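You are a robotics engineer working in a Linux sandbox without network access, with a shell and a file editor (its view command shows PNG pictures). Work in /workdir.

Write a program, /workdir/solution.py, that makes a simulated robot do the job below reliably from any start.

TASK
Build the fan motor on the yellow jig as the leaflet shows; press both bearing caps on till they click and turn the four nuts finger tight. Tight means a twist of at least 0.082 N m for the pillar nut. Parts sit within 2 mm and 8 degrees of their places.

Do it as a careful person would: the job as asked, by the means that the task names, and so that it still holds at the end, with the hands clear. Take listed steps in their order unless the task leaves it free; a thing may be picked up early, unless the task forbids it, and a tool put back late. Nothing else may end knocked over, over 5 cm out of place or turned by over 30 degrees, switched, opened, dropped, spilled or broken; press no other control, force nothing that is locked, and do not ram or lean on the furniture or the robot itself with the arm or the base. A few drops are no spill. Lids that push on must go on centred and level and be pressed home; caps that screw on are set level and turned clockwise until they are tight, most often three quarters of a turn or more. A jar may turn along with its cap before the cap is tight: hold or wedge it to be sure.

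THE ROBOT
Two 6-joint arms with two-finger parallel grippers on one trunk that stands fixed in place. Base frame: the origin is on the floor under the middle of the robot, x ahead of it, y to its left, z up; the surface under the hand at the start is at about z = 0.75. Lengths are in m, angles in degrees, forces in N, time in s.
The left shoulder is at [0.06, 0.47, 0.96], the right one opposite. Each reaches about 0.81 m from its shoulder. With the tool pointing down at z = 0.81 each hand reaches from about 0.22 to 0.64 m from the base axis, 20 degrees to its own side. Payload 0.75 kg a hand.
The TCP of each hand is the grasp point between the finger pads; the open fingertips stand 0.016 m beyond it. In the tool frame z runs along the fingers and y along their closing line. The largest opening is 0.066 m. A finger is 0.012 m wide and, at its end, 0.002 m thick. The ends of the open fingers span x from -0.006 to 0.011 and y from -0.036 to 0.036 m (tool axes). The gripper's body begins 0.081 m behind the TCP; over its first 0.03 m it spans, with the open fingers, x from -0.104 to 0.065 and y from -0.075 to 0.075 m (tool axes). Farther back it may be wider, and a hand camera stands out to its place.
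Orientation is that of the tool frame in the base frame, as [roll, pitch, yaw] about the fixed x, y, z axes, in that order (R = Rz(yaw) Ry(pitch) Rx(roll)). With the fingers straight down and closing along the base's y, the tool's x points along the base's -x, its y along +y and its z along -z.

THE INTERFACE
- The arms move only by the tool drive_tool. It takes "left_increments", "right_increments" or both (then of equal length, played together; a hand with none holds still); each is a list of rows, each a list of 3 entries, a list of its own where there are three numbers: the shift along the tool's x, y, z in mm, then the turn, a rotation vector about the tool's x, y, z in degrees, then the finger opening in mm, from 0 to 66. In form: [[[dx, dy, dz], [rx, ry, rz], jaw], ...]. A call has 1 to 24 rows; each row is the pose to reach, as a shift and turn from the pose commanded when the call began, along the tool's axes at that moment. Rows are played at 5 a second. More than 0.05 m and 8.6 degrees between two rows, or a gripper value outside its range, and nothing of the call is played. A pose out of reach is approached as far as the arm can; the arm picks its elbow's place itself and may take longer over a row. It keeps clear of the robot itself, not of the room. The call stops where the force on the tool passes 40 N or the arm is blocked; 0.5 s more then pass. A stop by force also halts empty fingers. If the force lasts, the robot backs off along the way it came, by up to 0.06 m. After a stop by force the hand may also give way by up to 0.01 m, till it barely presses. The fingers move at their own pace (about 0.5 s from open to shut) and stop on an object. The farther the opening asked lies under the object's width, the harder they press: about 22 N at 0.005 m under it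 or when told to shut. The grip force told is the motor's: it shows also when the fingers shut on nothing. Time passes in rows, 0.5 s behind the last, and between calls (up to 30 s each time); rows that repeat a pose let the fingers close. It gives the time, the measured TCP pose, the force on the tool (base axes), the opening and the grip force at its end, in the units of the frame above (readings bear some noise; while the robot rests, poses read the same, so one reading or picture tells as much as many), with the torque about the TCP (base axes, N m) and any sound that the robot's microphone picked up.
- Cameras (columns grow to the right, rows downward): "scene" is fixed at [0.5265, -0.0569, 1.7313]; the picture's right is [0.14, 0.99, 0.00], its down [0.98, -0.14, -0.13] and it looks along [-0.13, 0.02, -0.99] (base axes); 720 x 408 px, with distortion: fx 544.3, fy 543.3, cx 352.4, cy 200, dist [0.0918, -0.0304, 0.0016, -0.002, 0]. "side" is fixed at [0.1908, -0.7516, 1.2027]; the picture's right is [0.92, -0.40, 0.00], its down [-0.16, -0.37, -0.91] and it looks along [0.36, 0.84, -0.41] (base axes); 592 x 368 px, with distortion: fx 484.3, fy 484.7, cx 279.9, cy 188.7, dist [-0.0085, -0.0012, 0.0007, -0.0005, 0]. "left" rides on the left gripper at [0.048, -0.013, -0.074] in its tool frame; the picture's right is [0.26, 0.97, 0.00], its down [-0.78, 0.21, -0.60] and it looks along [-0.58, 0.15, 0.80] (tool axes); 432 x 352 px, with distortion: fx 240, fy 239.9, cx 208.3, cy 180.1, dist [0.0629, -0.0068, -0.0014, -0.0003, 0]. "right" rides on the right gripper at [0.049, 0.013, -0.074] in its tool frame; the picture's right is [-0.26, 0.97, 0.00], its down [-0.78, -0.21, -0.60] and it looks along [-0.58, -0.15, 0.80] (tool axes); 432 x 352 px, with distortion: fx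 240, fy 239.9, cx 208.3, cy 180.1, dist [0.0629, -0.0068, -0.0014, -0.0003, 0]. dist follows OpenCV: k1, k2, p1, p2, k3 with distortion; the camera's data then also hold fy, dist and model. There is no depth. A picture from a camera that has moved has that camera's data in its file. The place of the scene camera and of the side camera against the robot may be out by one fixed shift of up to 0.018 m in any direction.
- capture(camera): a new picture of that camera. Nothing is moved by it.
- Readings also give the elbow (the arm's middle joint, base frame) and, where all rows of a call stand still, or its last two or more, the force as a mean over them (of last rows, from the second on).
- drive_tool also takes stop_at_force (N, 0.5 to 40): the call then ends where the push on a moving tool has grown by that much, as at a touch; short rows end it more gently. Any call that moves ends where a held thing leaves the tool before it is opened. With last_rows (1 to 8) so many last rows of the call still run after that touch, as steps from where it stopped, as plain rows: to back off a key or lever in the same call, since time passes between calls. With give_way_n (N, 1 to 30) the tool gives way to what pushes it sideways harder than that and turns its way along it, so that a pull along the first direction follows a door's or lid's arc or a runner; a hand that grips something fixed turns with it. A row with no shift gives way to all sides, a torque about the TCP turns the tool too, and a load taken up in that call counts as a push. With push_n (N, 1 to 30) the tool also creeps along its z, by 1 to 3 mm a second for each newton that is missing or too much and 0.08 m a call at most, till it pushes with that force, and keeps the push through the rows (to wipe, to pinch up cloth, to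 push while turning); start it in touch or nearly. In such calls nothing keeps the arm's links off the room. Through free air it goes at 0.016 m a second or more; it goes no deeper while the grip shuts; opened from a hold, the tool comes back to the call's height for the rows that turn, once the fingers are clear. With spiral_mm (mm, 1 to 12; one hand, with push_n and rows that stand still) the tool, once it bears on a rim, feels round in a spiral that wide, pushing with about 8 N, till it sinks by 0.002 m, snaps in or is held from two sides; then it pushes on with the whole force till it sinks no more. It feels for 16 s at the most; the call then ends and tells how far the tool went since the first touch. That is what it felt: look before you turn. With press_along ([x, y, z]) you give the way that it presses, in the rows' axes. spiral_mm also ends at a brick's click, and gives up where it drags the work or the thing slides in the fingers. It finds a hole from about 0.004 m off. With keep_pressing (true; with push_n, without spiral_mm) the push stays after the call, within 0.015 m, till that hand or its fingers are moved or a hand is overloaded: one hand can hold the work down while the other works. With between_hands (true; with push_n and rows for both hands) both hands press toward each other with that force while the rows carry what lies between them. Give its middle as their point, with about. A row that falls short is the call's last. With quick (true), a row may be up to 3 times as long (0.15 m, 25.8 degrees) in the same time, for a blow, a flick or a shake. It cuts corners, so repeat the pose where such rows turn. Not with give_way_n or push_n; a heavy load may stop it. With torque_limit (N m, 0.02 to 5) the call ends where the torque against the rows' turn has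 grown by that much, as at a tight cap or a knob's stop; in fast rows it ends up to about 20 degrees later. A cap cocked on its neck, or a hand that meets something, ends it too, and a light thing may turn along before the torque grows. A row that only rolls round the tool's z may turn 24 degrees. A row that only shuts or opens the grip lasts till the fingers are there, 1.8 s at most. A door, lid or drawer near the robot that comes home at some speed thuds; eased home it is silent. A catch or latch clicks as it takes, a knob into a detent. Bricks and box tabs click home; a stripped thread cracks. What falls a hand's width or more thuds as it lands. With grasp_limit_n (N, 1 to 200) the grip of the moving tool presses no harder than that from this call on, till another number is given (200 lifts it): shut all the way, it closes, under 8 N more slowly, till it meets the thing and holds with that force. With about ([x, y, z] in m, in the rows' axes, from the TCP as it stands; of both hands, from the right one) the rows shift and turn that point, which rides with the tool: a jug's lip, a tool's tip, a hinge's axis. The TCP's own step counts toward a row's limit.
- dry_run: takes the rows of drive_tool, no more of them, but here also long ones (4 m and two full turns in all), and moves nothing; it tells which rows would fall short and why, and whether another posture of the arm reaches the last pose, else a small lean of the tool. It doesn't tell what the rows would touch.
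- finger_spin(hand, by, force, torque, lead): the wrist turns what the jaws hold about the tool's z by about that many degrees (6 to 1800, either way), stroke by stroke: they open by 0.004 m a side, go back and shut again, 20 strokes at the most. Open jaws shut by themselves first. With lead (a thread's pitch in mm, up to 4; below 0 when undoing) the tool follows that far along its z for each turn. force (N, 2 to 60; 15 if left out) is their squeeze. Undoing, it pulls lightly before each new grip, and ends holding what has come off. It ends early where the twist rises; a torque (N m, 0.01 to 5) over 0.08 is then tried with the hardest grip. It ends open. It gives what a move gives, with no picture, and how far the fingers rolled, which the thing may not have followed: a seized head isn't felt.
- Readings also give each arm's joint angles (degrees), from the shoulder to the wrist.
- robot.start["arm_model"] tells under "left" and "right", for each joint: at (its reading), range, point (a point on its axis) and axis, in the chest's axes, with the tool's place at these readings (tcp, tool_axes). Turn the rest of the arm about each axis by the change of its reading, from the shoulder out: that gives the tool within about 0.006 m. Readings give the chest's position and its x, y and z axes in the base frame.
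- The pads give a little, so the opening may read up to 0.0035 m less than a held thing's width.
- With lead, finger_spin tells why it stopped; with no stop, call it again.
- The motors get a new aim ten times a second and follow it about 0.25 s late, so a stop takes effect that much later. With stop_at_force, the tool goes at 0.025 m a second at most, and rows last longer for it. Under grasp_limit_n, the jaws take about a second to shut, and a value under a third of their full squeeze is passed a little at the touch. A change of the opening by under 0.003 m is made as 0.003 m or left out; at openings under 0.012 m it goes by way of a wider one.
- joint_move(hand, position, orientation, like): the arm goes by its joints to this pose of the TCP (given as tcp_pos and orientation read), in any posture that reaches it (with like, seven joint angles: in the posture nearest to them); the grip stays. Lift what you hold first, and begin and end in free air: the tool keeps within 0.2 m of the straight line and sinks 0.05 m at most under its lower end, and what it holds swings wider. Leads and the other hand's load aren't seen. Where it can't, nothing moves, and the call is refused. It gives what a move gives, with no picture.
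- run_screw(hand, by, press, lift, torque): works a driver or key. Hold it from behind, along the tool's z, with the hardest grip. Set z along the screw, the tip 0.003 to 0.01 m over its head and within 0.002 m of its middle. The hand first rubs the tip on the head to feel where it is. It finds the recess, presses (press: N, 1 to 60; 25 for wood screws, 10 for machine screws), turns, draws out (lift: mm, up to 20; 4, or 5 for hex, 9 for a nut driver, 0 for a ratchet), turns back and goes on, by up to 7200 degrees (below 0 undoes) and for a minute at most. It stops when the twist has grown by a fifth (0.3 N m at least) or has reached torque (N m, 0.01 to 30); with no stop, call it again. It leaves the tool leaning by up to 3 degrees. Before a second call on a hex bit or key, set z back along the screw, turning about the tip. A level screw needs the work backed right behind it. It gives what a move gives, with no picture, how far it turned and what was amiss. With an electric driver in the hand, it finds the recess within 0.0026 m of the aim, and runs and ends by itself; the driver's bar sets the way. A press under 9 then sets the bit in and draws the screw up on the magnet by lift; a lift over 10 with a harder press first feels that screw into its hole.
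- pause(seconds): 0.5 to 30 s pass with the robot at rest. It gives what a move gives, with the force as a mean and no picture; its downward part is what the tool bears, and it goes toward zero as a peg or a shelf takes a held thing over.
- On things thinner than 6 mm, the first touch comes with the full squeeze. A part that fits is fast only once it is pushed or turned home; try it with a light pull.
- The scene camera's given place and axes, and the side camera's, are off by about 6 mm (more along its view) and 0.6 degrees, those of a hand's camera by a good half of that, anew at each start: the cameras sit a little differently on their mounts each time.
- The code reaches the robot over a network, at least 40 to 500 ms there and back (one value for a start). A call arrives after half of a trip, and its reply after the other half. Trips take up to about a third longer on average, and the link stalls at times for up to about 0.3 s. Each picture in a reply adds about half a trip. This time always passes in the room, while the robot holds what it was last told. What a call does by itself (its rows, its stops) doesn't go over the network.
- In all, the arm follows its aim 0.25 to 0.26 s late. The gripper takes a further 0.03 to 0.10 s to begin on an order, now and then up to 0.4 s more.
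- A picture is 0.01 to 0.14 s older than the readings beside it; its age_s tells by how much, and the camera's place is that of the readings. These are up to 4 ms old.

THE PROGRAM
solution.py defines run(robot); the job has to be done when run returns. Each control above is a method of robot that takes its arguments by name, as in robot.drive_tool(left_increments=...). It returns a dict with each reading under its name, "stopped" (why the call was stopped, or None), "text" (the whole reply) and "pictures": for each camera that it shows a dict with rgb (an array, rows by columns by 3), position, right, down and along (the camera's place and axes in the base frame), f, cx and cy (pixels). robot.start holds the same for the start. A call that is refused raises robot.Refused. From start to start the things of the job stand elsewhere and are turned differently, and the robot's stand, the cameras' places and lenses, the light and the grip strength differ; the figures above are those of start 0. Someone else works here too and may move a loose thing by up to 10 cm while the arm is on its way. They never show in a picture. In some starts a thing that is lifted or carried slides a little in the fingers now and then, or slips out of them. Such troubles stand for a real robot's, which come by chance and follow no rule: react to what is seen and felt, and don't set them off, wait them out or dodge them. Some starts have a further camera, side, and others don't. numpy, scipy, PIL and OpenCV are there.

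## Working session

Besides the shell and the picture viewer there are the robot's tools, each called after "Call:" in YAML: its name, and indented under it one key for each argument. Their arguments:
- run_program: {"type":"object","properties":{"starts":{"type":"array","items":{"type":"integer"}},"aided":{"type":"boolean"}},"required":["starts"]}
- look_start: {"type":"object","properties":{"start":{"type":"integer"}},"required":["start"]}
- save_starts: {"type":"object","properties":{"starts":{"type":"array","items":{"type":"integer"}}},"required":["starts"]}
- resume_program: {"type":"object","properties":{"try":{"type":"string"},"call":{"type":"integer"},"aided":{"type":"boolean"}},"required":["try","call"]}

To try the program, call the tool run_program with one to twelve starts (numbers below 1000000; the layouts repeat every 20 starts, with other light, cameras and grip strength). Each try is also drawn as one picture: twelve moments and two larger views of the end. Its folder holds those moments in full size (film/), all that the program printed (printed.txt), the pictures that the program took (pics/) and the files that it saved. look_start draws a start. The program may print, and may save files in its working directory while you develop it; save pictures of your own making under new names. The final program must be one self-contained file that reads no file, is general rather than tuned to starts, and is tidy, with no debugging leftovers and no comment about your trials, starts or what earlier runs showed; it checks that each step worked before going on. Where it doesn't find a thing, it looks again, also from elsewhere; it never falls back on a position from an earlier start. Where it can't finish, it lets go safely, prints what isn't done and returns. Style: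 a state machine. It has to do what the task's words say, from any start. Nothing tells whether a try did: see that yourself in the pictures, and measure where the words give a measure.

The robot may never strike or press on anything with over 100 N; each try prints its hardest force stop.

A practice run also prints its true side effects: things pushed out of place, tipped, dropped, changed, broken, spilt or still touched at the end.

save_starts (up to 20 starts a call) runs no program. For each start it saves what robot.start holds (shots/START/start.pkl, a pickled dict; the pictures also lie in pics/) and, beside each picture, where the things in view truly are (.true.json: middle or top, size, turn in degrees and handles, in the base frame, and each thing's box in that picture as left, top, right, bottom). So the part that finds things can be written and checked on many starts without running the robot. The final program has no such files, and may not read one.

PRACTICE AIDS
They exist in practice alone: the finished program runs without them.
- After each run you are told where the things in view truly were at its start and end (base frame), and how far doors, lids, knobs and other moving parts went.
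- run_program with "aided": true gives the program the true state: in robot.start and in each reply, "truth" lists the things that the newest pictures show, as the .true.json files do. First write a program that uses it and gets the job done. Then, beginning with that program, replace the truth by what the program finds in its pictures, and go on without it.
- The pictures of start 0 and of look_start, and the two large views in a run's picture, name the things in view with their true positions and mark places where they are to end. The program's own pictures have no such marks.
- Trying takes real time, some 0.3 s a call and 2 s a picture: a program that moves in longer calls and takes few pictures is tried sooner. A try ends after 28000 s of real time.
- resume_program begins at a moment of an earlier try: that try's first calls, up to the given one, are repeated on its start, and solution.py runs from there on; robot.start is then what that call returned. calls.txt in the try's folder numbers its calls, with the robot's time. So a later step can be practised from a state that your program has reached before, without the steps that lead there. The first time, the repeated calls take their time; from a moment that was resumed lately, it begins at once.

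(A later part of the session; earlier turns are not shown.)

```bash
cd /workdir; cat src/c_arm.py src/d_parts.py
```

```text
UPPER_ARM, FOREARM, HAND = np.array([60., 0., 300.]), 300., 199.7
CAMERA_MOUNT = {'left': ([-31.15, -24.0, 72.46], [48.5, -12.9, -72.9]),
                'right': ([-25.68, -33.4, 100.8], [48.5, 12.9, -73.6])}
OPEN = 66.
SAG = np.array([0, .13, .07, .08, .1, 0])
FRICTION, LOAD_FRICTION = np.array([.17, 0, .3, .15, .15, .15]), np.array([0, .095, 0, 0, 0, 0])
STIFFNESS = np.array([.75, 4.6, 4., 1.36, .65, .18])
PRESS_STIFFNESS = np.array([1.5, 4.3, 4.2, 1.4, 1.2, 1.])
NUDGES = np.stack(np.meshgrid(*[np.linspace(-1.5, 1.5, 7)] * 3), -1).reshape(-1, 3)
ERRORS = np.r_[.8, 1, 1, 2.5, 2.5, 2.5, 3, 3, 3, .7, .7, .7, 11, 11, 4, .3, .3, 1, .4, .4, .4, .15, .15, .15]
LOCAL = slice(18, 24)


def finger_edges(side):
    m = np.array([1, side, 1])
    return (Shape().line([10.9, 0, 16.1] * m, [1, 0, 16.1] * m, 14)
            .line([10.9, 1.63, 16.1] * m, [19.5, 23.74, -30] * m, 40)
            .line([1, 0, 16.1] * m, [-19.05, 5.47, -40] * m, 40))


def skin(sections, step):
    """Points on a solid whose cross-sections (z, x0, x1, y0, y1) are rectangles."""
    sections, points = np.array(sections, float), []
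    for z in np.linspace(sections[0, 0], sections[-1, 0], int(np.ptp(sections[:, 0]) / step) + 2):
        x0, x1, y0, y1 = (np.interp(z, sections[:, 0], column) for column in sections.T[1:])
        x, y = np.meshgrid(*(np.linspace(a, b, int((b - a) / step) + 2) for a, b in ((x0, x1), (y0, y1))))
        rim = (x == x0) | (x == x1) | (y == y0) | (y == y1) | (z == sections[-1, 0])
        points.append(np.c_[x[rim], y[rim], np.full(rim.sum(), z)])
    return np.concatenate(points)


FINGER = [(-72, -18, 18, 7.5, 25), (-52, -24, 28, 7, 26), (-44, -21.5, 30, 6.7, 26), (-36, -18.5, 27.5, 6, 24.6),
          (16.1, 1, 10.9, 0, 1.6)]
FINGER_SKIN = skin(FINGER, 2.5)
HAND_SKIN = np.r_[skin([(-115, -28, 28, -76, 76), (-72, -20, 20, -72, 72)], 6),
                  skin([(-98, 20, 68, -28, 28), (-68, 38, 62, -26, 26)], 6),
                  skin([(-150, -105, -28, -28, 28), (-95, -105, -55, -28, 28)], 8),
                  skin([(-240, -35, 35, -35, 35), (-115, -30, 30, -30, 30)], 10)]
PINCH = np.array([5.9, 0, 14.])


def finger_solid(side):
    m = np.array([1, side, 1])
    blade = [[11.5, -.6, 16.7], [.4, -.6, 16.7], [11.5, 2.2, 16.7], [.4, 2.2, 16.7], [22.3, 5.7, -40], [22.3, 28.5, -40],
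             [-20.5, 4.9, -40], [-20.5, 27, -40], [-27, 7, -60], [-27, 27, -60], [21, 8, -72], [21, 28, -72]]
    knee = [[x, y, z] for x, z in ((21, -34), (30, -43), (32, -50), (28, -58), (15, -62), (15, -36)) for y in (6, 28)]
    return Shape().hull(blade * m).hull(knee * m)


FINGERS = {side: finger_solid(side) for side in (1, -1)}


def fingers(tool, gap):
    return [Body(FINGERS[s], p=(0, s * gap / 2, 0), parent=tool) for s in (1, -1)]


def hand_skin(gap, load=None):
    """Points on a hand and on what it holds, in the tool's frame."""
    finger = FINGER_SKIN + [0, gap / 2, 0]
    held = np.zeros((0, 3))
    if load is not None:
        held = np.r_[load.shape.points, [[0, 0, load.shape.slabs[:, 5].min()]]] @ load.R.T + load.p
    return np.r_[finger, finger * [1, -1, 1], HAND_SKIN, held]


def clearance(R, p, points, bodies, least=25.):
    """The least distance between some bodies and these points of a hand at a pose."""
    X = points @ R.T + p
    for body in bodies:
        A, b = body.world()
        slabs = body.shape.slabs
        if X[:, 2].min() < b[2] + slabs[:, 6].max() + 40 * (1 - A[2, 2]) + least:
            P = (X - b) @ A
            wide = (np.abs(slabs[:, :2]).max(1) + slabs[:, 2]).max() + least
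            near = (np.abs(P[:, 0]) < wide) & (np.abs(P[:, 1]) < wide) & (P[:, 2] < slabs[:, 6].max() + least)
            least = body.shape.distance(P[near]).min(initial=least)
    return least


class Trouble(Exception):
    """Something hasn't gone as it should."""


class Arm:
    """One arm: its kinematics, what the camera has shown of their errors, and moves that allow for its friction."""

    def __init__(self, robot, name):
        self.robot, self.name = robot, name
        self.side = 1 if name == 'right' else -1
        self.shoulder = np.array([60., -470. * self.side, 960.])
        self.errors, self.doubt = np.zeros(len(ERRORS)), np.diag(ERRORS ** 2)
        self.errors[6] = -2.3
        self.jaw, self.load, self.weight, self.clicks = OPEN, None, 0., 0
        self.take(robot.start)
        self.seen_at = self.goal = self.aim = self.q
        self.sense, self.trim, self.way = np.zeros(6), np.zeros((2, 6)), np.zeros(6)
        self.mount = self.find_mount(robot.start['pictures'][name])

    def forward(self, q):
        """The tool's axes and place at these joint angles, and their slopes (mm and degrees per degree)."""
        s = self.side
        R1 = Rz(s * q[0])
        R3 = R1 @ Ry(q[1] + q[2])
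        elbow = self.shoulder + R1 @ Ry(q[1]) @ UPPER_ARM
        wrist = elbow + R3[:, 2] * FOREARM
        R5 = R3 @ Rz(s * q[3]) @ Ry(q[4])
        p = wrist + R5[:, 2] * HAND
        axes = np.array([s * UP, R1[:, 1], R1[:, 1], s * R3[:, 2], R5[:, 1], s * R5[:, 2]])
        levers = p - np.array([self.shoulder, self.shoulder, elbow, wrist, wrist, wrist])
        return R5 @ Rz(s * q[5]), p, np.c_[np.radians(np.cross(axes, levers)), axes].T

    def inverse(self, R, p):
        """The joint angles for a pose; beyond the reach, those of the stretched arm."""
        w = p - R[:, 2] * HAND - self.shoulder
        a, b = np.linalg.norm(UPPER_ARM), FOREARM
        bend = np.arccos(np.clip((w @ w - a * a - b * b) / (2 * a * b), -1, 1))
        crook = np.arctan2(UPPER_ARM[0], UPPER_ARM[2])
        q1 = np.degrees(np.arctan2(np.hypot(*w[:2]), w[2]) - np.arctan2(b * np.sin(bend), a + b * np.cos(bend)) - crook)
        q2 = np.degrees(bend + crook)
        M = (Rz(bearing(w)) @ Ry(q1 + q2)).T @ R
        return np.array([self.side * bearing(w), q1, q2, self.side * bearing(M[:, 2]), slant(M),
                         self.side * bearing([-M[2, 0], M[2, 1]])])

    def take(self, reply):
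        """Note the readings of a reply."""
        n = self.name
        self.read(np.delete(reply[n + '_joint angles'], 2),
                  Rot.from_euler('xyz', reply[n + '_orientation'], degrees=True).as_matrix(),
                  np.array(reply[n + '_tcp_pos']) * 1000)
        self.gap = reply[n + '_finger_gap'] * 1000
        self.force = np.array(reply.get(n + '_mean force', reply[n + '_wrist_force']))
        self.torque = np.array(reply[n + '_wrist_torque'])
        self.clicks += any(sound in str(reply.get('heard')) for sound in ('snap', 'click'))

    def read(self, q, R, p):
        A, b, J = self.forward(q)
        self.q = q + np.linalg.solve(J.T @ J + np.eye(6), J.T @ np.r_[p - b, to_rv(R @ A.T)])

    def pose(self, q=None, errors=None):
        """Where the tool truly is at these joint readings."""
        e = self.errors if errors is None else errors
        R, p, _ = self.forward((self.q if q is None else q) + e[:6])
        base = rv(e[15:18])
        return (rv(e[21:24]) @ base @ R @ rv(e[9:12]),
                base @ (p + R @ e[6:9] - self.shoulder) + self.shoulder + e[12:15] + e[18:21])

    def joints(self, R, p):
        """The joint readings at which the tool truly has this pose."""
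        e = self.errors
        base = rv(e[15:18])
        A = base.T @ rv(e[21:24]).T @ R @ rv(e[9:12]).T
        return self.inverse(A, base.T @ (p - self.shoulder - e[12:15] - e[18:21]) + self.shoulder - A @ e[6:9]) - e[:6]

    def command(self, q, sense):
        """The command that brings the joints to q against gravity and, in the sense that they move, friction."""
        load = -self.forward(q)[2][2]
        trim = self.trim[0] * (1 - sense) / 2 + self.trim[1] * (1 + sense) / 2
        give = self.weight * np.degrees(load) / 1000 / STIFFNESS
        return q - load * SAG - give + (FRICTION + np.abs(load) * LOAD_FRICTION + .35 * np.abs(give)) * sense - trim

    def head_for(self, q):
        self.sense = np.clip(self.sense + (q - self.goal) / .08, -1, 1)
        self.goal = q
        return self.command(q, self.sense)

    def strain(self, q):
        """How far the shoulder's command has to lead it to raise the arm here."""
        return (q - self.command(q, -np.ones(6)))[1] - self.trim[0, 1]

    def jump(self, q):
        """A short move through free air by an absolute command, which is more exact than rows are."""
        aim = self.head_for(q)
        R, p, _ = self.forward(aim)
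        try:
            self.take(self.robot.joint_move(hand=self.name, position=list(p / 1000), like=list(np.insert(aim, 2, 0)),
                                            orientation=list(Rot.from_matrix(R).as_euler('xyz', degrees=True))))
            self.aim = aim
        except self.robot.Refused:
            self.follow([q])

    def halt(self):
        """Stay where the arm has got to."""
        self.goal, self.aim, self.sense = self.q, self.q, np.zeros(6)
        self.jump(self.q)

    def way_down(self, q, height, point):
        """The joints' travel that sinks a point by this height, with a slight turn so that no joint stands still."""
        R, _, J = self.forward(q)
        ways = np.c_[-height * UP - np.cross(np.radians(NUDGES), R @ point), NUDGES] @ np.linalg.inv(J).T
        lively = np.minimum(np.abs(ways) / [.25, .4, .5, .7, .7, .3], 1).min(1)
        return ways[np.argmax(lively - .15 * np.linalg.norm(NUDGES, axis=1))]

    def settle(self, R, p, across, along, point=PINCH, height=8):
        """Come down on a pose, again if need be, till a point of the tool is this near to its place. Returns the miss."""
        if np.linalg.norm(self.pose()[1] - p) > height + 8:
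            self.go(R, p + (height + 3) * UP, pace=10)
        shift = np.zeros(3)
        for k in range(4):
            q = self.joints(R, p + shift)
            way = self.way_down(q, height, point)
            self.jump(q - way)
            self.jump(q)
            A, b = self.pose()
            miss = A @ point + b - R @ point - p
            if np.hypot(*miss[:2]) < across and abs(miss[2]) < along:
                break
            self.trim[(self.sense > 0) * 1, range(6)] += np.clip(self.q - q, -.5, .5) * .3
            self.trim = np.clip(self.trim, -.7, .7)
            shift -= np.clip(miss, -4, 4) * (.65 if k == 0 else .35)
        self.way = way / height
        return miss

    def sink(self, depth):
        """Go on down the way that the arm has settled, so that no joint turns back."""
        self.follow([self.goal + self.way * d for d in np.linspace(0, depth, int(depth / 3) + 2)[1:]])

    def drive(self, aims, jaws=None, **options):
        """Play joint commands, one a row."""
        jaws = np.broadcast_to(self.jaw if jaws is None else jaws, len(aims))
        for k in range(0, len(aims), 24):
            A, b, _ = self.forward(self.aim)
            poses = [self.forward(q)[:2] for q in aims[k:k + 24]]
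            rows = [[list(A.T @ (p - b)), list(to_rv(A.T @ R)), float(jaw)] for (R, p), jaw in zip(poses, jaws[k:])]
            reply = self.robot.drive_tool(**{self.name + '_increments': rows}, **options)
            self.take(reply)
            self.aim, self.jaw = aims[k + len(rows) - 1], rows[-1][2]
            if reply['stopped'] or np.abs(self.q - self.aim).max() > 9:
                self.halt()
                raise Trouble(f'the {self.name} arm stopped short: {reply["stopped"]}')

    def follow(self, path, jaws=None, **options):
        """Go through these joint readings, one a row, with each joint's friction taken up ahead of it."""
        aims = [self.head_for(q) for q in path]
        rows, openings, last = [], [], self.aim
        for q, jaw in zip(aims, np.broadcast_to(self.jaw if jaws is None else jaws, len(aims))):
            n = self.rows_between(last, q, 44, 7.5)
            rows += [last + (q - last) * (k + 1) / n for k in range(n)]
            openings += [jaw] * n
            last = q
        self.drive(rows, openings, **options)

    def rows_between(self, q0, q1, mm, degrees):
        rates = [self.forward(q)[2] @ (q1 - q0) for q in np.linspace(q0, q1, 1 if np.abs(q1 - q0).max() < 5 else 5)]
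        return int(max(max(np.linalg.norm(r[:3]) / mm, np.linalg.norm(r[3:]) / degrees) for r in rates)) + 1

    def line(self, R, p, pace, start=None):
        """Joint readings along a straight way to a pose, at pace mm a row, slowing toward the end."""
        A, b = start or self.pose(self.goal)
        turn = to_rv(R @ A.T)
        n = int(max(np.linalg.norm(p - b) / pace, np.linalg.norm(turn) / min(pace, 6))) + 1
        steps = np.r_[np.ones(n - 1), .6, .3, .1]
        return [self.joints(rv(turn * t) @ A, b + (p - b) * t) for t in np.cumsum(steps) / steps.sum()]

    def go(self, R, p, pace=12, jaw=None):
        self.follow(self.line(R, p, pace), jaw)

    def swing(self, q0, q1):
        """Joint readings along a steady turn of the joints, slowing toward the end."""
        steps = np.r_[.5, np.ones(self.rows_between(q0, q1, 32, 7) - 1), .6, .3, .1]
        return [q0 + (q1 - q0) * t for t in np.cumsum(steps) / steps.sum()]

    def grip(self, jaw, **options):
        self.drive([self.aim] * 2, jaw, **options)

    def find_mount(self, pic):
        """Where the camera truly sits on the gripper, from the open fingers in its picture."""
        camera = Frame(rv(CAMERA_MOUNT[self.name][0]), CAMERA_MOUNT[self.name][1]).loosen(4, .35)
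        sightings = [(View(pic, camera), [Body(finger_edges(s), p=(0, s * self.gap / 2, 0)) for s in (1, -1)])]
        search(sightings, camera)
        fit(sightings, [camera], spans=(4, 3, 2, 1.5))
        return camera.fix()

    def look(self, pic=None):
        """A view from the hand's camera; its tool frame is as loose as the arm's errors are unknown."""
        pic = pic or self.robot.capture(camera=self.name)['pictures'][self.name]
        R = camera_axes(pic) @ rv(CAMERA_MOUNT[self.name][0]).T
        self.read(self.q, R, np.array(pic['position']) * 1000 - R @ CAMERA_MOUNT[self.name][1])
        tool = Frame()
        view = View(pic, Frame(self.mount.R, self.mount.p, tool), fingers(tool, self.gap))
        view.tool, view.arm, view.q = tool, self, self.q
        return self.expect(view)

    def expect(self, view):
        """Set a view's tool frame to what the readings and the known errors make of it."""
        keep = np.ones(len(ERRORS))
        keep[LOCAL] = np.exp(-np.linalg.norm(view.q - self.seen_at) / 60)
        self.errors, self.seen_at = self.errors * keep, view.q
        self.doubt = self.doubt * np.outer(keep, keep) + np.diag((1 - keep ** 2) * ERRORS ** 2)
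        R, p = view.tool.R, view.tool.p = self.pose(view.q)
        nudged = [self.pose(view.q, self.errors + d) for d in np.eye(len(ERRORS)) * .01]
        view.slopes = np.array([np.r_[b - p, np.radians(to_rv(A @ R.T))] for A, b in nudged]).T / .01
        noise = np.diag(np.r_[[.2] * 3, np.radians([.08] * 3)] ** 2)
        view.tool.believe(view.slopes @ self.doubt @ view.slopes.T + noise)
        return view

    def learn(self, view):
        """Take over what a fit has made of a view's tool frame."""
        info = view.tool.prior[2]
        gain = self.doubt @ view.slopes.T @ info
        self.errors = self.errors + gain @ view.tool.offset()
        self.doubt = self.doubt - gain @ (np.linalg.inv(info) - view.tool.cov) @ gain.T
ROD_PITCH, ROD_RADIUS, ROD_TOP, JIG_TOP, SHAFT_TOP = 22.5, 2.25, 95.3, 23.8, 96.9


def jig_shape():
    s = Shape(3).block(50.3, 6.8, 0, JIG_TOP).ring(6.3, JIG_TOP)
    for at in corners(ROD_PITCH):
        s.wall(ROD_RADIUS, JIG_TOP, ROD_TOP - 3, at).slab(ROD_RADIUS, JIG_TOP, ROD_TOP, at=at)
    return s


def plate(z0, z1, hole=0., corner=5.4, bore=2.9):
    s = Shape(2).block(29.05, corner, z0, z1, hole)
    for at in corners(ROD_PITCH):
        s.ring(bore, z1, at)
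    return s


def nut_shape():
    s = Shape().ring(2.35, 17.8)
    tips = [Rz(60 * k) @ [6.83, 0, 0] for k in range(6)]
    for a, b in zip(tips, np.roll(tips, 1, 0)):
        s.line(a, b).line(a + 17.8 * UP, b + 17.8 * UP).line(a, a + 17.8 * UP)
    return s.slab(5.9, 0, 17.8).hull([a * .98 + z * UP for a in tips for z in (.1, 17.7)])


class Kind(NamedTuple):
    """A kind of thing. Its patch is a ring (inner and outer radius, height) that shows its colour, which is given
    against the mat's as brightness, red less blue, and green less the two."""
    shape: Shape
    count: int
    period: int
    radius: float
    patch: tuple
    colour: tuple
    stand: float = 0
    weight: float = 0


KINDS = {
    'jig': Kind(jig_shape(), 1, 90, 68, (10, 45, JIG_TOP), (.14, 1.47, .28)),
    'rear bell': Kind(plate(0, 19.5, 25.2).slab(29, 0, 3.7, 5.4, 4.8).ring(25.2, 19.5).ring(25.2, 3.9).ring(8.45, 4.6),
                      1, 90, 39, (10, 27, 11), (-.9, .28, -.01), weight=.6),
    'front bell': Kind(plate(0, 19.8).ring(8.55, 21.5).ring(4.85, 19.8), 1, 90, 39, (10, 27, 16), (.4, .34, .01),
                       weight=.6),
    'stator': Kind(plate(0, 19.7, corner=5, bore=2.8).slab(23, 19.7, 27, hole=18), 1, 90, 39, (18.5, 22.5, 26),
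                   (-.45, 1.39, 0), stand=10.1, weight=3.6),
    'armature': Kind(Shape(2).tube(17.5, 0, 21.7).wall(3.55, 21.7, 94.5).ring(2.4, SHAFT_TOP).slab(3.5, -31, SHAFT_TOP),
                     1, 0, 17.5, (5, 16, 20), (.13, .42, .03), stand=34.3, weight=2),
    'bush': Kind(Shape().ring(6.6, 10.4).ring(4, 10.4).wall(7.25, 3, 8).ring(6.6, 0).slab(6.6, 0, 10.4).slab(7.25, 2.5, 8.5),
                 2, 0, 7.25, (2, 6.5, 6), (-.63, 1.1, .15)),
    'felt': Kind(Shape().tube(11.4, 0, 7.1, 7.8).ring(7.8, 0), 2, 0, 11.4, (8.3, 11, 6), (.64, .39, .03)),
    'cap': Kind(Shape().tube(14.7, 0, 12.6, 5.75), 2, 0, 14.7, (6.5, 13.5, 12), (.08, .51, .04)),
    'spacer': Kind(Shape().tube(7.5, 0, 13, 4.4), 1, 0, 7.5, (4.5, 7, 11), (.37, .41, .04)),
    'washer': Kind(Shape().tube(6.4, 0, 2.2, 3.3), 4, 0, 6.4, (3.5, 6, 2), (-.22, 1.04, -.23), stand=10.4),
    'nut': Kind(nut_shape(), 4, 60, 6.8, (0, 5, 10), (-.8, 1.35, .32), stand=1.8),
}
ARMATURE_BLOCK = Shape().slab(25, 0, 31)
FOOT = {'stator': 8.}
```

```bash
cd /workdir; cat src/e_plan.py src/f_map.py
```

```text
class Step(NamedTuple):
    """A step of the leaflet. Heights are those of the part's underside over the mat."""
    name: str
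    hand: str
    tilts: tuple
    grip: tuple
    width: float
    stages: tuple
    low: float
    rest: float
    at: tuple = (0, 0)


RODS, SHAFT = ('jig', ROD_TOP, .55), 139.5
ROD_ORDER = [(ROD_PITCH * x, ROD_PITCH * y) for x, y in ((1, 1), (1, -1), (-1, 1), (-1, -1))]
STEPS = [
    Step('rear bell', 'right', (22, 28, 35), (10, 5.9), 58.1, (RODS,), 21.5, 23.8),
    Step('bush', 'left', (37, 40), (7.2, 7.8), 14.5, (('rear bell', 28, .5),), 25.5, 27.5),
    Step('felt', 'left', (37, 40), (5.8, 7.8), 22.8, (('bush', 38, .5),), 29, 29.5),
    Step('cap', 'left', (37, 40), (10, 7), 29.4, (('rear bell', 37.2, .55),), 28, 28.6),
    Step('stator', 'right', (48, 50), (11, 5.9), 58.1, (RODS,), 41.3, 43.2),
    Step('armature', 'left', (48, 44), (66, 5.9), 7.1, (('rear bell', 72, .5),), 40, 42.6),
    Step('spacer', 'left', (41, 45), (7, 7), 15, (('armature', SHAFT, .5),), 64, 65),
    Step('front bell', 'right', (28, 35), (10, 5.9), 58.1, (('armature', SHAFT - 16, .8), RODS), 61, 63.3),
    Step('bush', 'right', (28, 35, 41), (5, 7), 14.5, (('armature', SHAFT, .4),), 81.3, 83.6),
    Step('felt', 'right', (28, 35, 41), (4, 7), 22.8, (('armature', SHAFT, 1.5), ('bush', 94.2, .5)), 83, 85.4),
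    Step('cap', 'right', (28, 35, 41), (7, 7), 29.4, (('armature', SHAFT, .8), ('bush', 93, .55)), 82.5, 84.2),
    *[Step('washer', 'right', (22, 28, 34, 40), (-.5, 7.5), 12.8, (RODS,), 88, 83.6, at) for at in ROD_ORDER],
    *[Step('nut', 'right', (25, 30, 35, 40, 45), (13, 5.9), 12.2, (RODS,), 89, 86.2, at) for at in ROD_ORDER],
]
TIP = 16.1
OPEN_HAND = cKDTree(hand_skin(OPEN))
HAND_SKETCH = OPEN_HAND.data[np.unique((OPEN_HAND.data // 14).astype(int), axis=0, return_index=True)[1]]


def apart(one, other):
    """The least distance between two hands at these poses, up to 60 mm."""
    (R, p), (A, b) = one, other
    if np.linalg.norm(p - b) > 520:
        return 60.
    return min(OPEN_HAND.query((HAND_SKETCH @ R.T + p - b) @ A, distance_upper_bound=60)[0].min(), 60.)


def ease(q):
    """How well the arm moves at these joint angles: 1 is at ease, below 0 it is too near a limit or a singularity."""
    return min(1, (q[2] - 33) / 14, (q[4] - 14) / 14, (122 - q[4]) / 10, (66 - q[1]) / 4,
               (165 - abs(q[3])) / 20, (165 - abs(q[5])) / 20)


def grasp_pose(step, point, heading, tilt):
    """The tool's pose with the fingertips on a step's part that stands at a point."""
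    R = attitude(heading, tilt)
    return R, point + step.grip[0] * UP - R @ [step.grip[1], 0, TIP]


def rate_grasp(arm, step, point, heading, tilt, hands, bodies, ups):
    """How good a grasp is for the arm and for the room round the fingers, also some way above: 1 at best, below 0 bad."""
    R, p = grasp_pose(step, point, heading, tilt)
    score = min(ease(arm.joints(R, p + up * UP)) for up in (ups[0], ups[-1]))
    for hand, up in product(hands, ups):
        if score > -.3:
            score = min(score, (clearance(R, p + up * UP, hand, bodies, 6) + 1) / 6)
    return score


def best_heading(arm, step, point, yaw, tilt, gaps, bodies, ups):
    """The best of the headings from which an arm can hold a part at a point, with its score."""
    ahead, period = bearing(point - arm.shoulder), KINDS[step.name].period
    headings = ahead + wrap(yaw + np.arange(0, 360, period or 5) - ahead)
    hands = [hand_skin(min(gap, OPEN)) for gap in gaps]
    return max((rate_grasp(arm, step, point, h, tilt, hands, bodies, ups) - abs(h - ahead) / 400, h)
               for h in headings if abs(h - ahead) < 75)


def widest_stroke(arm, step, point, tilt, bodies):
    """The widest clockwise sweep of headings over which an arm can turn a nut: its span and its first heading."""
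    hands, best, span = [hand_skin(gap) for gap in (step.width - 1, step.width + 8)], (0, 0), -5
    for h in bearing(point - arm.shoulder) + np.arange(-80, 81, 5):
        span = span + 5 if rate_grasp(arm, step, point, h, tilt, hands, bodies, (-1, 6)) > .3 else -5
        if span > best[0] and best[0] < 120:
            best = span, h
    return best


def upright(part, heading, yaw):
    """The tool's axes that hold a part upright, at about this heading and, if the part is square, at this yaw."""
    up = part.R[:, 2]
    y = unit(np.array([0, 1., 0]) - up * up[1])
    R = Rz(heading) @ np.array([np.cross(y, up), y, up])
    return Rz(wrap(yaw - bearing(R @ part.R[:, 0]), 90)) @ R if KINDS[part.name].period == 90 else R


def vantage(arm, point, heading, tilt, height=235):
    """The pose from which a hand's camera, at this height over a point, sees it clear of the fingers."""
    R = attitude(heading, tilt)
    ray = R @ arm.mount.R @ [0, -.3, 1]
    return R, point + ray * height / ray[2] - R @ arm.mount.p


def lookout(arm, parts, worker, bodies):
    """A pose from which a hand's camera sees some parts from the side while the other hand goes through its poses."""
    X = np.concatenate([patch_points(part) for part in parts])
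    X[:, 2] += max(0, parts[0].shape.slabs[:, 6].min() - KINDS[parts[0].name].patch[2])
    point, eye, (A, b) = X.mean(0), arm.mount.p, worker[0]
    across = unit((point - A @ eye - b)[:2])
    choices = []
    for heading, tilt, away, dip in product(bearing(point - arm.shoulder) + np.arange(-50, 51, 10), (15, 25, 35, 45, 55),
                                            (140, 160, 185, 220), (0, 12, 22)):
        R = attitude(heading, tilt)
        ray = R @ arm.mount.R @ [0, -np.sin(np.radians(dip)), np.cos(np.radians(dip))]
        choices.append((away / 60 + 2 * abs(unit(ray[:2]) @ across) + abs(ray[2] + .5) * 2 + dip / 60,
                        R, point - ray * away - R @ eye))
    best, screens = (np.inf, None, None), bodies + fingers(Frame(A, b), 2 * KINDS[parts[0].name].radius)
    for cost, R, p in sorted(choices, key=lambda c: c[0]):
        if (cost < best[0] and ease(arm.joints(R, p)) > .2 and all(apart((R, p), pose) > 20 for pose in worker)
                and clearance(R, p, OPEN_HAND.data, bodies) > 20):
            hidden = 1 - unhidden(X, R @ eye + p, screens + fingers(Frame(R, p), OPEN)).mean()
            best = min(best, (cost + 3 * hidden, R, p), key=lambda c: c[0])
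    return best[1:] if best[1] is not None else None
TABLE_HEIGHT, TRAY_HEIGHT = 750., 8.
CELL = 2.
GRID = np.stack(np.meshgrid(np.arange(220, 760, CELL), np.arange(-520, 520, CELL), indexing='ij'), -1)


def tints(view):
    """Each pixel's colour against the mat's, which is the commonest blue of the first picture of a camera."""
    if not hasattr(view, 'tint'):
        c = np.log(view.img + 8) @ np.float32([[1 / 3, 1, -.5], [1 / 3, 0, 1], [1 / 3, -1, -.5]])
        owner = getattr(view, 'arm', view)
        if not hasattr(owner, 'mat_colour'):
            owner.mat_colour = np.median(c[c[..., 1] < np.percentile(c[..., 1], 2) + .15], axis=0)
        view.tint = c - owner.mat_colour
    return view.tint


def likeness(view, colour):
    """How near each pixel is to a colour, from 0 to 1."""
    d = (tints(view) - np.float32(colour)) / np.float32([.45, .14 + .16 * colour[1], .04 + .03 * colour[1]])
    return np.exp(-.5 * (d * d).sum(2))


def from_above(view, image, z):
    """A picture as it would lie on the grid at this height; 0 where the camera doesn't see."""
    C = view.local(np.dstack([GRID, np.full(GRID.shape[:2], z)]))
    return view.sample(image, view.pixels(C)) * (C[..., 2] > 30)


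def ring_mean(plan, r0, r1):
    n = int(r1 / CELL) + 1
    r = np.hypot(*np.mgrid[-n:n + 1, -n:n + 1]) * CELL
    kernel = np.clip(np.minimum(r - r0, r1 - r) / CELL + .8, 0, 1)
    return cv2.filter2D(plan, -1, kernel / kernel.sum())


def peaks(score, radius, least, most):
    """The places of the highest maxima of a score on the grid."""
    size = 2 * int(radius / CELL) + 1
    cells = np.argwhere((score == cv2.dilate(score, np.ones((size, size)))) & (score > least))
    return [GRID[i, j] for i, j in sorted(cells, key=lambda c: -score[c[0], c[1]])[:most]]


def guess_jig(view):
    """Roughly where a view shows a yellow block with blue around it."""
    z, jig = TABLE_HEIGHT + TRAY_HEIGHT, KINDS['jig']
    yellow = ring_mean(from_above(view, likeness(view, jig.colour), z + JIG_TOP), 0, 50)
    blue = ring_mean(from_above(view, likeness(view, (0, 0, 0)), z), 70, 100)
    return [np.r_[xy, z] for xy in peaks(yellow * np.minimum(blue * 4, 1), 60, .2, 1)]


def patch_points(body):
    r0, r1, z = KINDS[body.name].patch
    R, p = body.world()
    r, a = np.meshgrid(np.sqrt(np.linspace(r0 ** 2, r1 ** 2, 4)), np.arange(16) * np.pi / 8)
    return np.c_[(r * np.cos(a)).ravel(), (r * np.sin(a)).ravel(), np.full(r.size, z)] @ R.T + p


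def resemblance(views, body, things):
    """How well the pictures bear a body out: the shares of its edges and of its colour, and the pixels of edge in view."""
    others = [b for b in things if b is not body]
    edges, colour, X = np.zeros(2), [], patch_points(body)
    for view in views:
        share, length = Edges(view, [body], others).seek(1.5).agreement()
        edges += share * length, length
        uv = view.project(X)
        uv = uv[view.inside(uv) & view.clear(X, others)]
        if len(uv):
            colour += list(view.sample(likeness(view, KINDS[body.name].colour), uv))
    return edges[0] / max(edges[1], 1), np.mean(colour) if colour else 0., edges[1]


def credit(views, body, things):
    """From 0 to 1: how sure it is that the pictures show this body."""
    edges, colour, length = resemblance(views, body, things)
    return edges * min(colour / .4, 1) ** .7 * min(length / 50, 1)


def stand_loose(body, shift):
    """Let a fit slide and turn a standing part."""
    return body.loosen((shift, shift, .01), (.01, .01, 3 * shift if KINDS[body.name].period else .01))


def try_out(view, name, p, things, shift, lean=.01):
    """The body of a kind, near a place, that fits a view best."""
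    kind, bodies = KINDS[name], []
    for yaw in np.arange(0, kind.period or 1, 22.5):
        body = Body(kind.shape, Rz(yaw), p, name=name).loosen(shift, (lean, lean, 10 if kind.period else .01))
        search([(view, [body])], body, things, tries=80 if lean < 1 else 200)
        found = fit([(view, [body])], [body], things, spans=(2.5, 1.5))[0]
        bodies.append((np.prod(found.agreement()) / (found.agreement()[1] + 30), body))
    return max(bodies, key=lambda b: b[0])[1].fix()


class Bench:
    """What is known of the mat, the jig and the parts."""

    def __init__(self, p):
        self.jig = Body(KINDS['jig'].shape, p=p, name='jig')
        self.things, self.built, self.stands = [self.jig], [self.jig], []
        self.mat = Frame(p=p)
        self.mat_half = np.zeros(2)

    def outline(self, views):
        """Find the mat's rectangle: the blue that reaches the jig."""
        z = self.jig.p[2]
        blue = np.any([from_above(v, likeness(v, (0, 0, 0)), z) > .45 for v in views], axis=0)
        labels = cv2.connectedComponents(cv2.morphologyEx(np.uint8(blue), cv2.MORPH_OPEN, np.ones((4, 4))))[1]
        near = np.bincount(labels[np.linalg.norm(GRID - self.jig.p[:2], axis=2) < 110])
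        mat = np.isin(labels, 1 + np.nonzero(near[1:] > 60)[0])
        if mat.any():
            middle, size, turn = cv2.minAreaRect(np.float32(GRID[mat]))
            self.mat = Frame(Rz(wrap(turn, 90)), (*middle, z))
            self.mat_half = np.roll(size, int(round((turn - wrap(turn, 90)) / 90))) / 2

    def off_mat(self, xy):
        """How far these places lie outside the mat; below 0 on it."""
        return (np.abs((xy - self.mat.p[:2]) @ self.mat.R[:2, :2]) - self.mat_half).max(-1)

    def floor(self, xy):
        return self.jig.p[2] - TRAY_HEIGHT * (self.off_mat(xy) > 0)

    def anchor(self, views):
        """Fix the jig, and the hands' views against it. Returns the views that show it."""
        sighted = []
        for view in views:
            for p in guess_jig(view):
                jig = try_out(view, 'jig', p, [], 9, lean=3)
                if credit([view], jig, []) > .4:
                    sighted.append((view, jig))
        if sighted:
            self.jig.p = np.r_[np.mean([jig.p[:2] for _, jig in sighted], axis=0), self.jig.p[2]]
            self.jig.R = Rz(wrap(bearing(sighted[0][1].R[:, 0]), 90))
            for view, jig in sighted:
                turn = self.jig.R @ Rz(90 * round((bearing(jig.R[:, 0]) - bearing(self.jig.R[:, 0])) / 90)) @ jig.R.T
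                view.tool.R, view.tool.p = turn @ view.tool.R, turn @ (view.tool.p - jig.p) + self.jig.p
            self.jig.loosen((40, 40, 5), (.01, .01, 20))
            fit([(view, [self.jig]) for view, _ in sighted], [self.jig] + [view.tool for view, _ in sighted],
                spans=(3, 3, 2, 1.5))
            self.jig.fix()
        return [view for view, _ in sighted]

    def loose(self, name=None):
        return [b for b in self.things if b not in self.built and b.parent is None and name in (None, b.name)]

    def obstacles(self, but=None):
        return [b for b in self.things + self.stands if b.parent is None and b is not but]

    def forget(self, views, least):
        """Drop the loose parts that aren't where these views should show them."""
        for body in self.loose():
            if resemblance(views, body, self.things)[2] > 40 and credit(views, body, self.things) < least:
                self.things.remove(body)

    def missing(self):
        return [name for name, kind in KINDS.items() if sum(b.name == name for b in self.things) < kind.count]

    def discover(self, views, names):
        """Add the parts of these kinds that some views show on the mat and that aren't known yet."""
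        guesses, z = [], self.jig.p[2]
        for name, view in product(names, views):
            kind = KINDS[name]
            r0, r1, height = kind.patch
            plan = from_above(view, likeness(view, kind.colour), z + kind.stand + height)
            score = ring_mean(plan, r0, r1) - .7 * ring_mean(plan, kind.radius + 4, kind.radius + 10)
            score = cv2.GaussianBlur(score, (0, 0), 1.2) * (self.off_mat(GRID) < 0)
            bodies = [Body(kind.shape, p=(*xy, z + kind.stand), name=name) for xy in peaks(score, kind.radius * 1.5, .14, 14)]
            for body in [b for b in bodies if self.vacant(view, b)][:kind.count + 2]:
                if not any(b.name == name and np.linalg.norm(b.p - body.p) < 12 and s > .55 for s, b, _ in guesses):
                    body = try_out(view, name, body.p, self.things, (4.5, 4.5, .01))
                    if credit([view], body, self.things) > .25:
                        fit([(v, [body]) for v in views], [stand_loose(body, 3)], self.things, spans=(2.5, 1.5))
                        guesses.append((credit(views, body.fix(), self.things), body, view))
        for score, body, view in sorted(guesses, key=lambda g: -g[0]):
            if score > .42 and body.name in self.missing() and self.vacant(view, body):
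                self.things.append(body)

    def vacant(self, view, body):
        """Whether nothing that is known accounts for the place where a view shows this body."""
        X = patch_points(body)
        behind = X + unit(X - view.frame.world()[1]) * 100
        return view.clear(behind, self.things).mean() > .6 and view.inside(view.project(X)).mean() > .6

    def adjust(self, views):
        """Fit the loose parts and some views together."""
        bodies = [stand_loose(b, 3) for b in self.loose()]
        fit([(v, self.things) for v in views], bodies + [v.tool for v in views], spans=(3, 2.5, 2, 1.5))
        for b in bodies:
            b.fix()

    def complete(self, views):
        """Look for the missing parts, the large ones first."""
        for least in (10, 0, 0):
            self.discover(views, [name for name in self.missing() if KINDS[name].radius > least])
```

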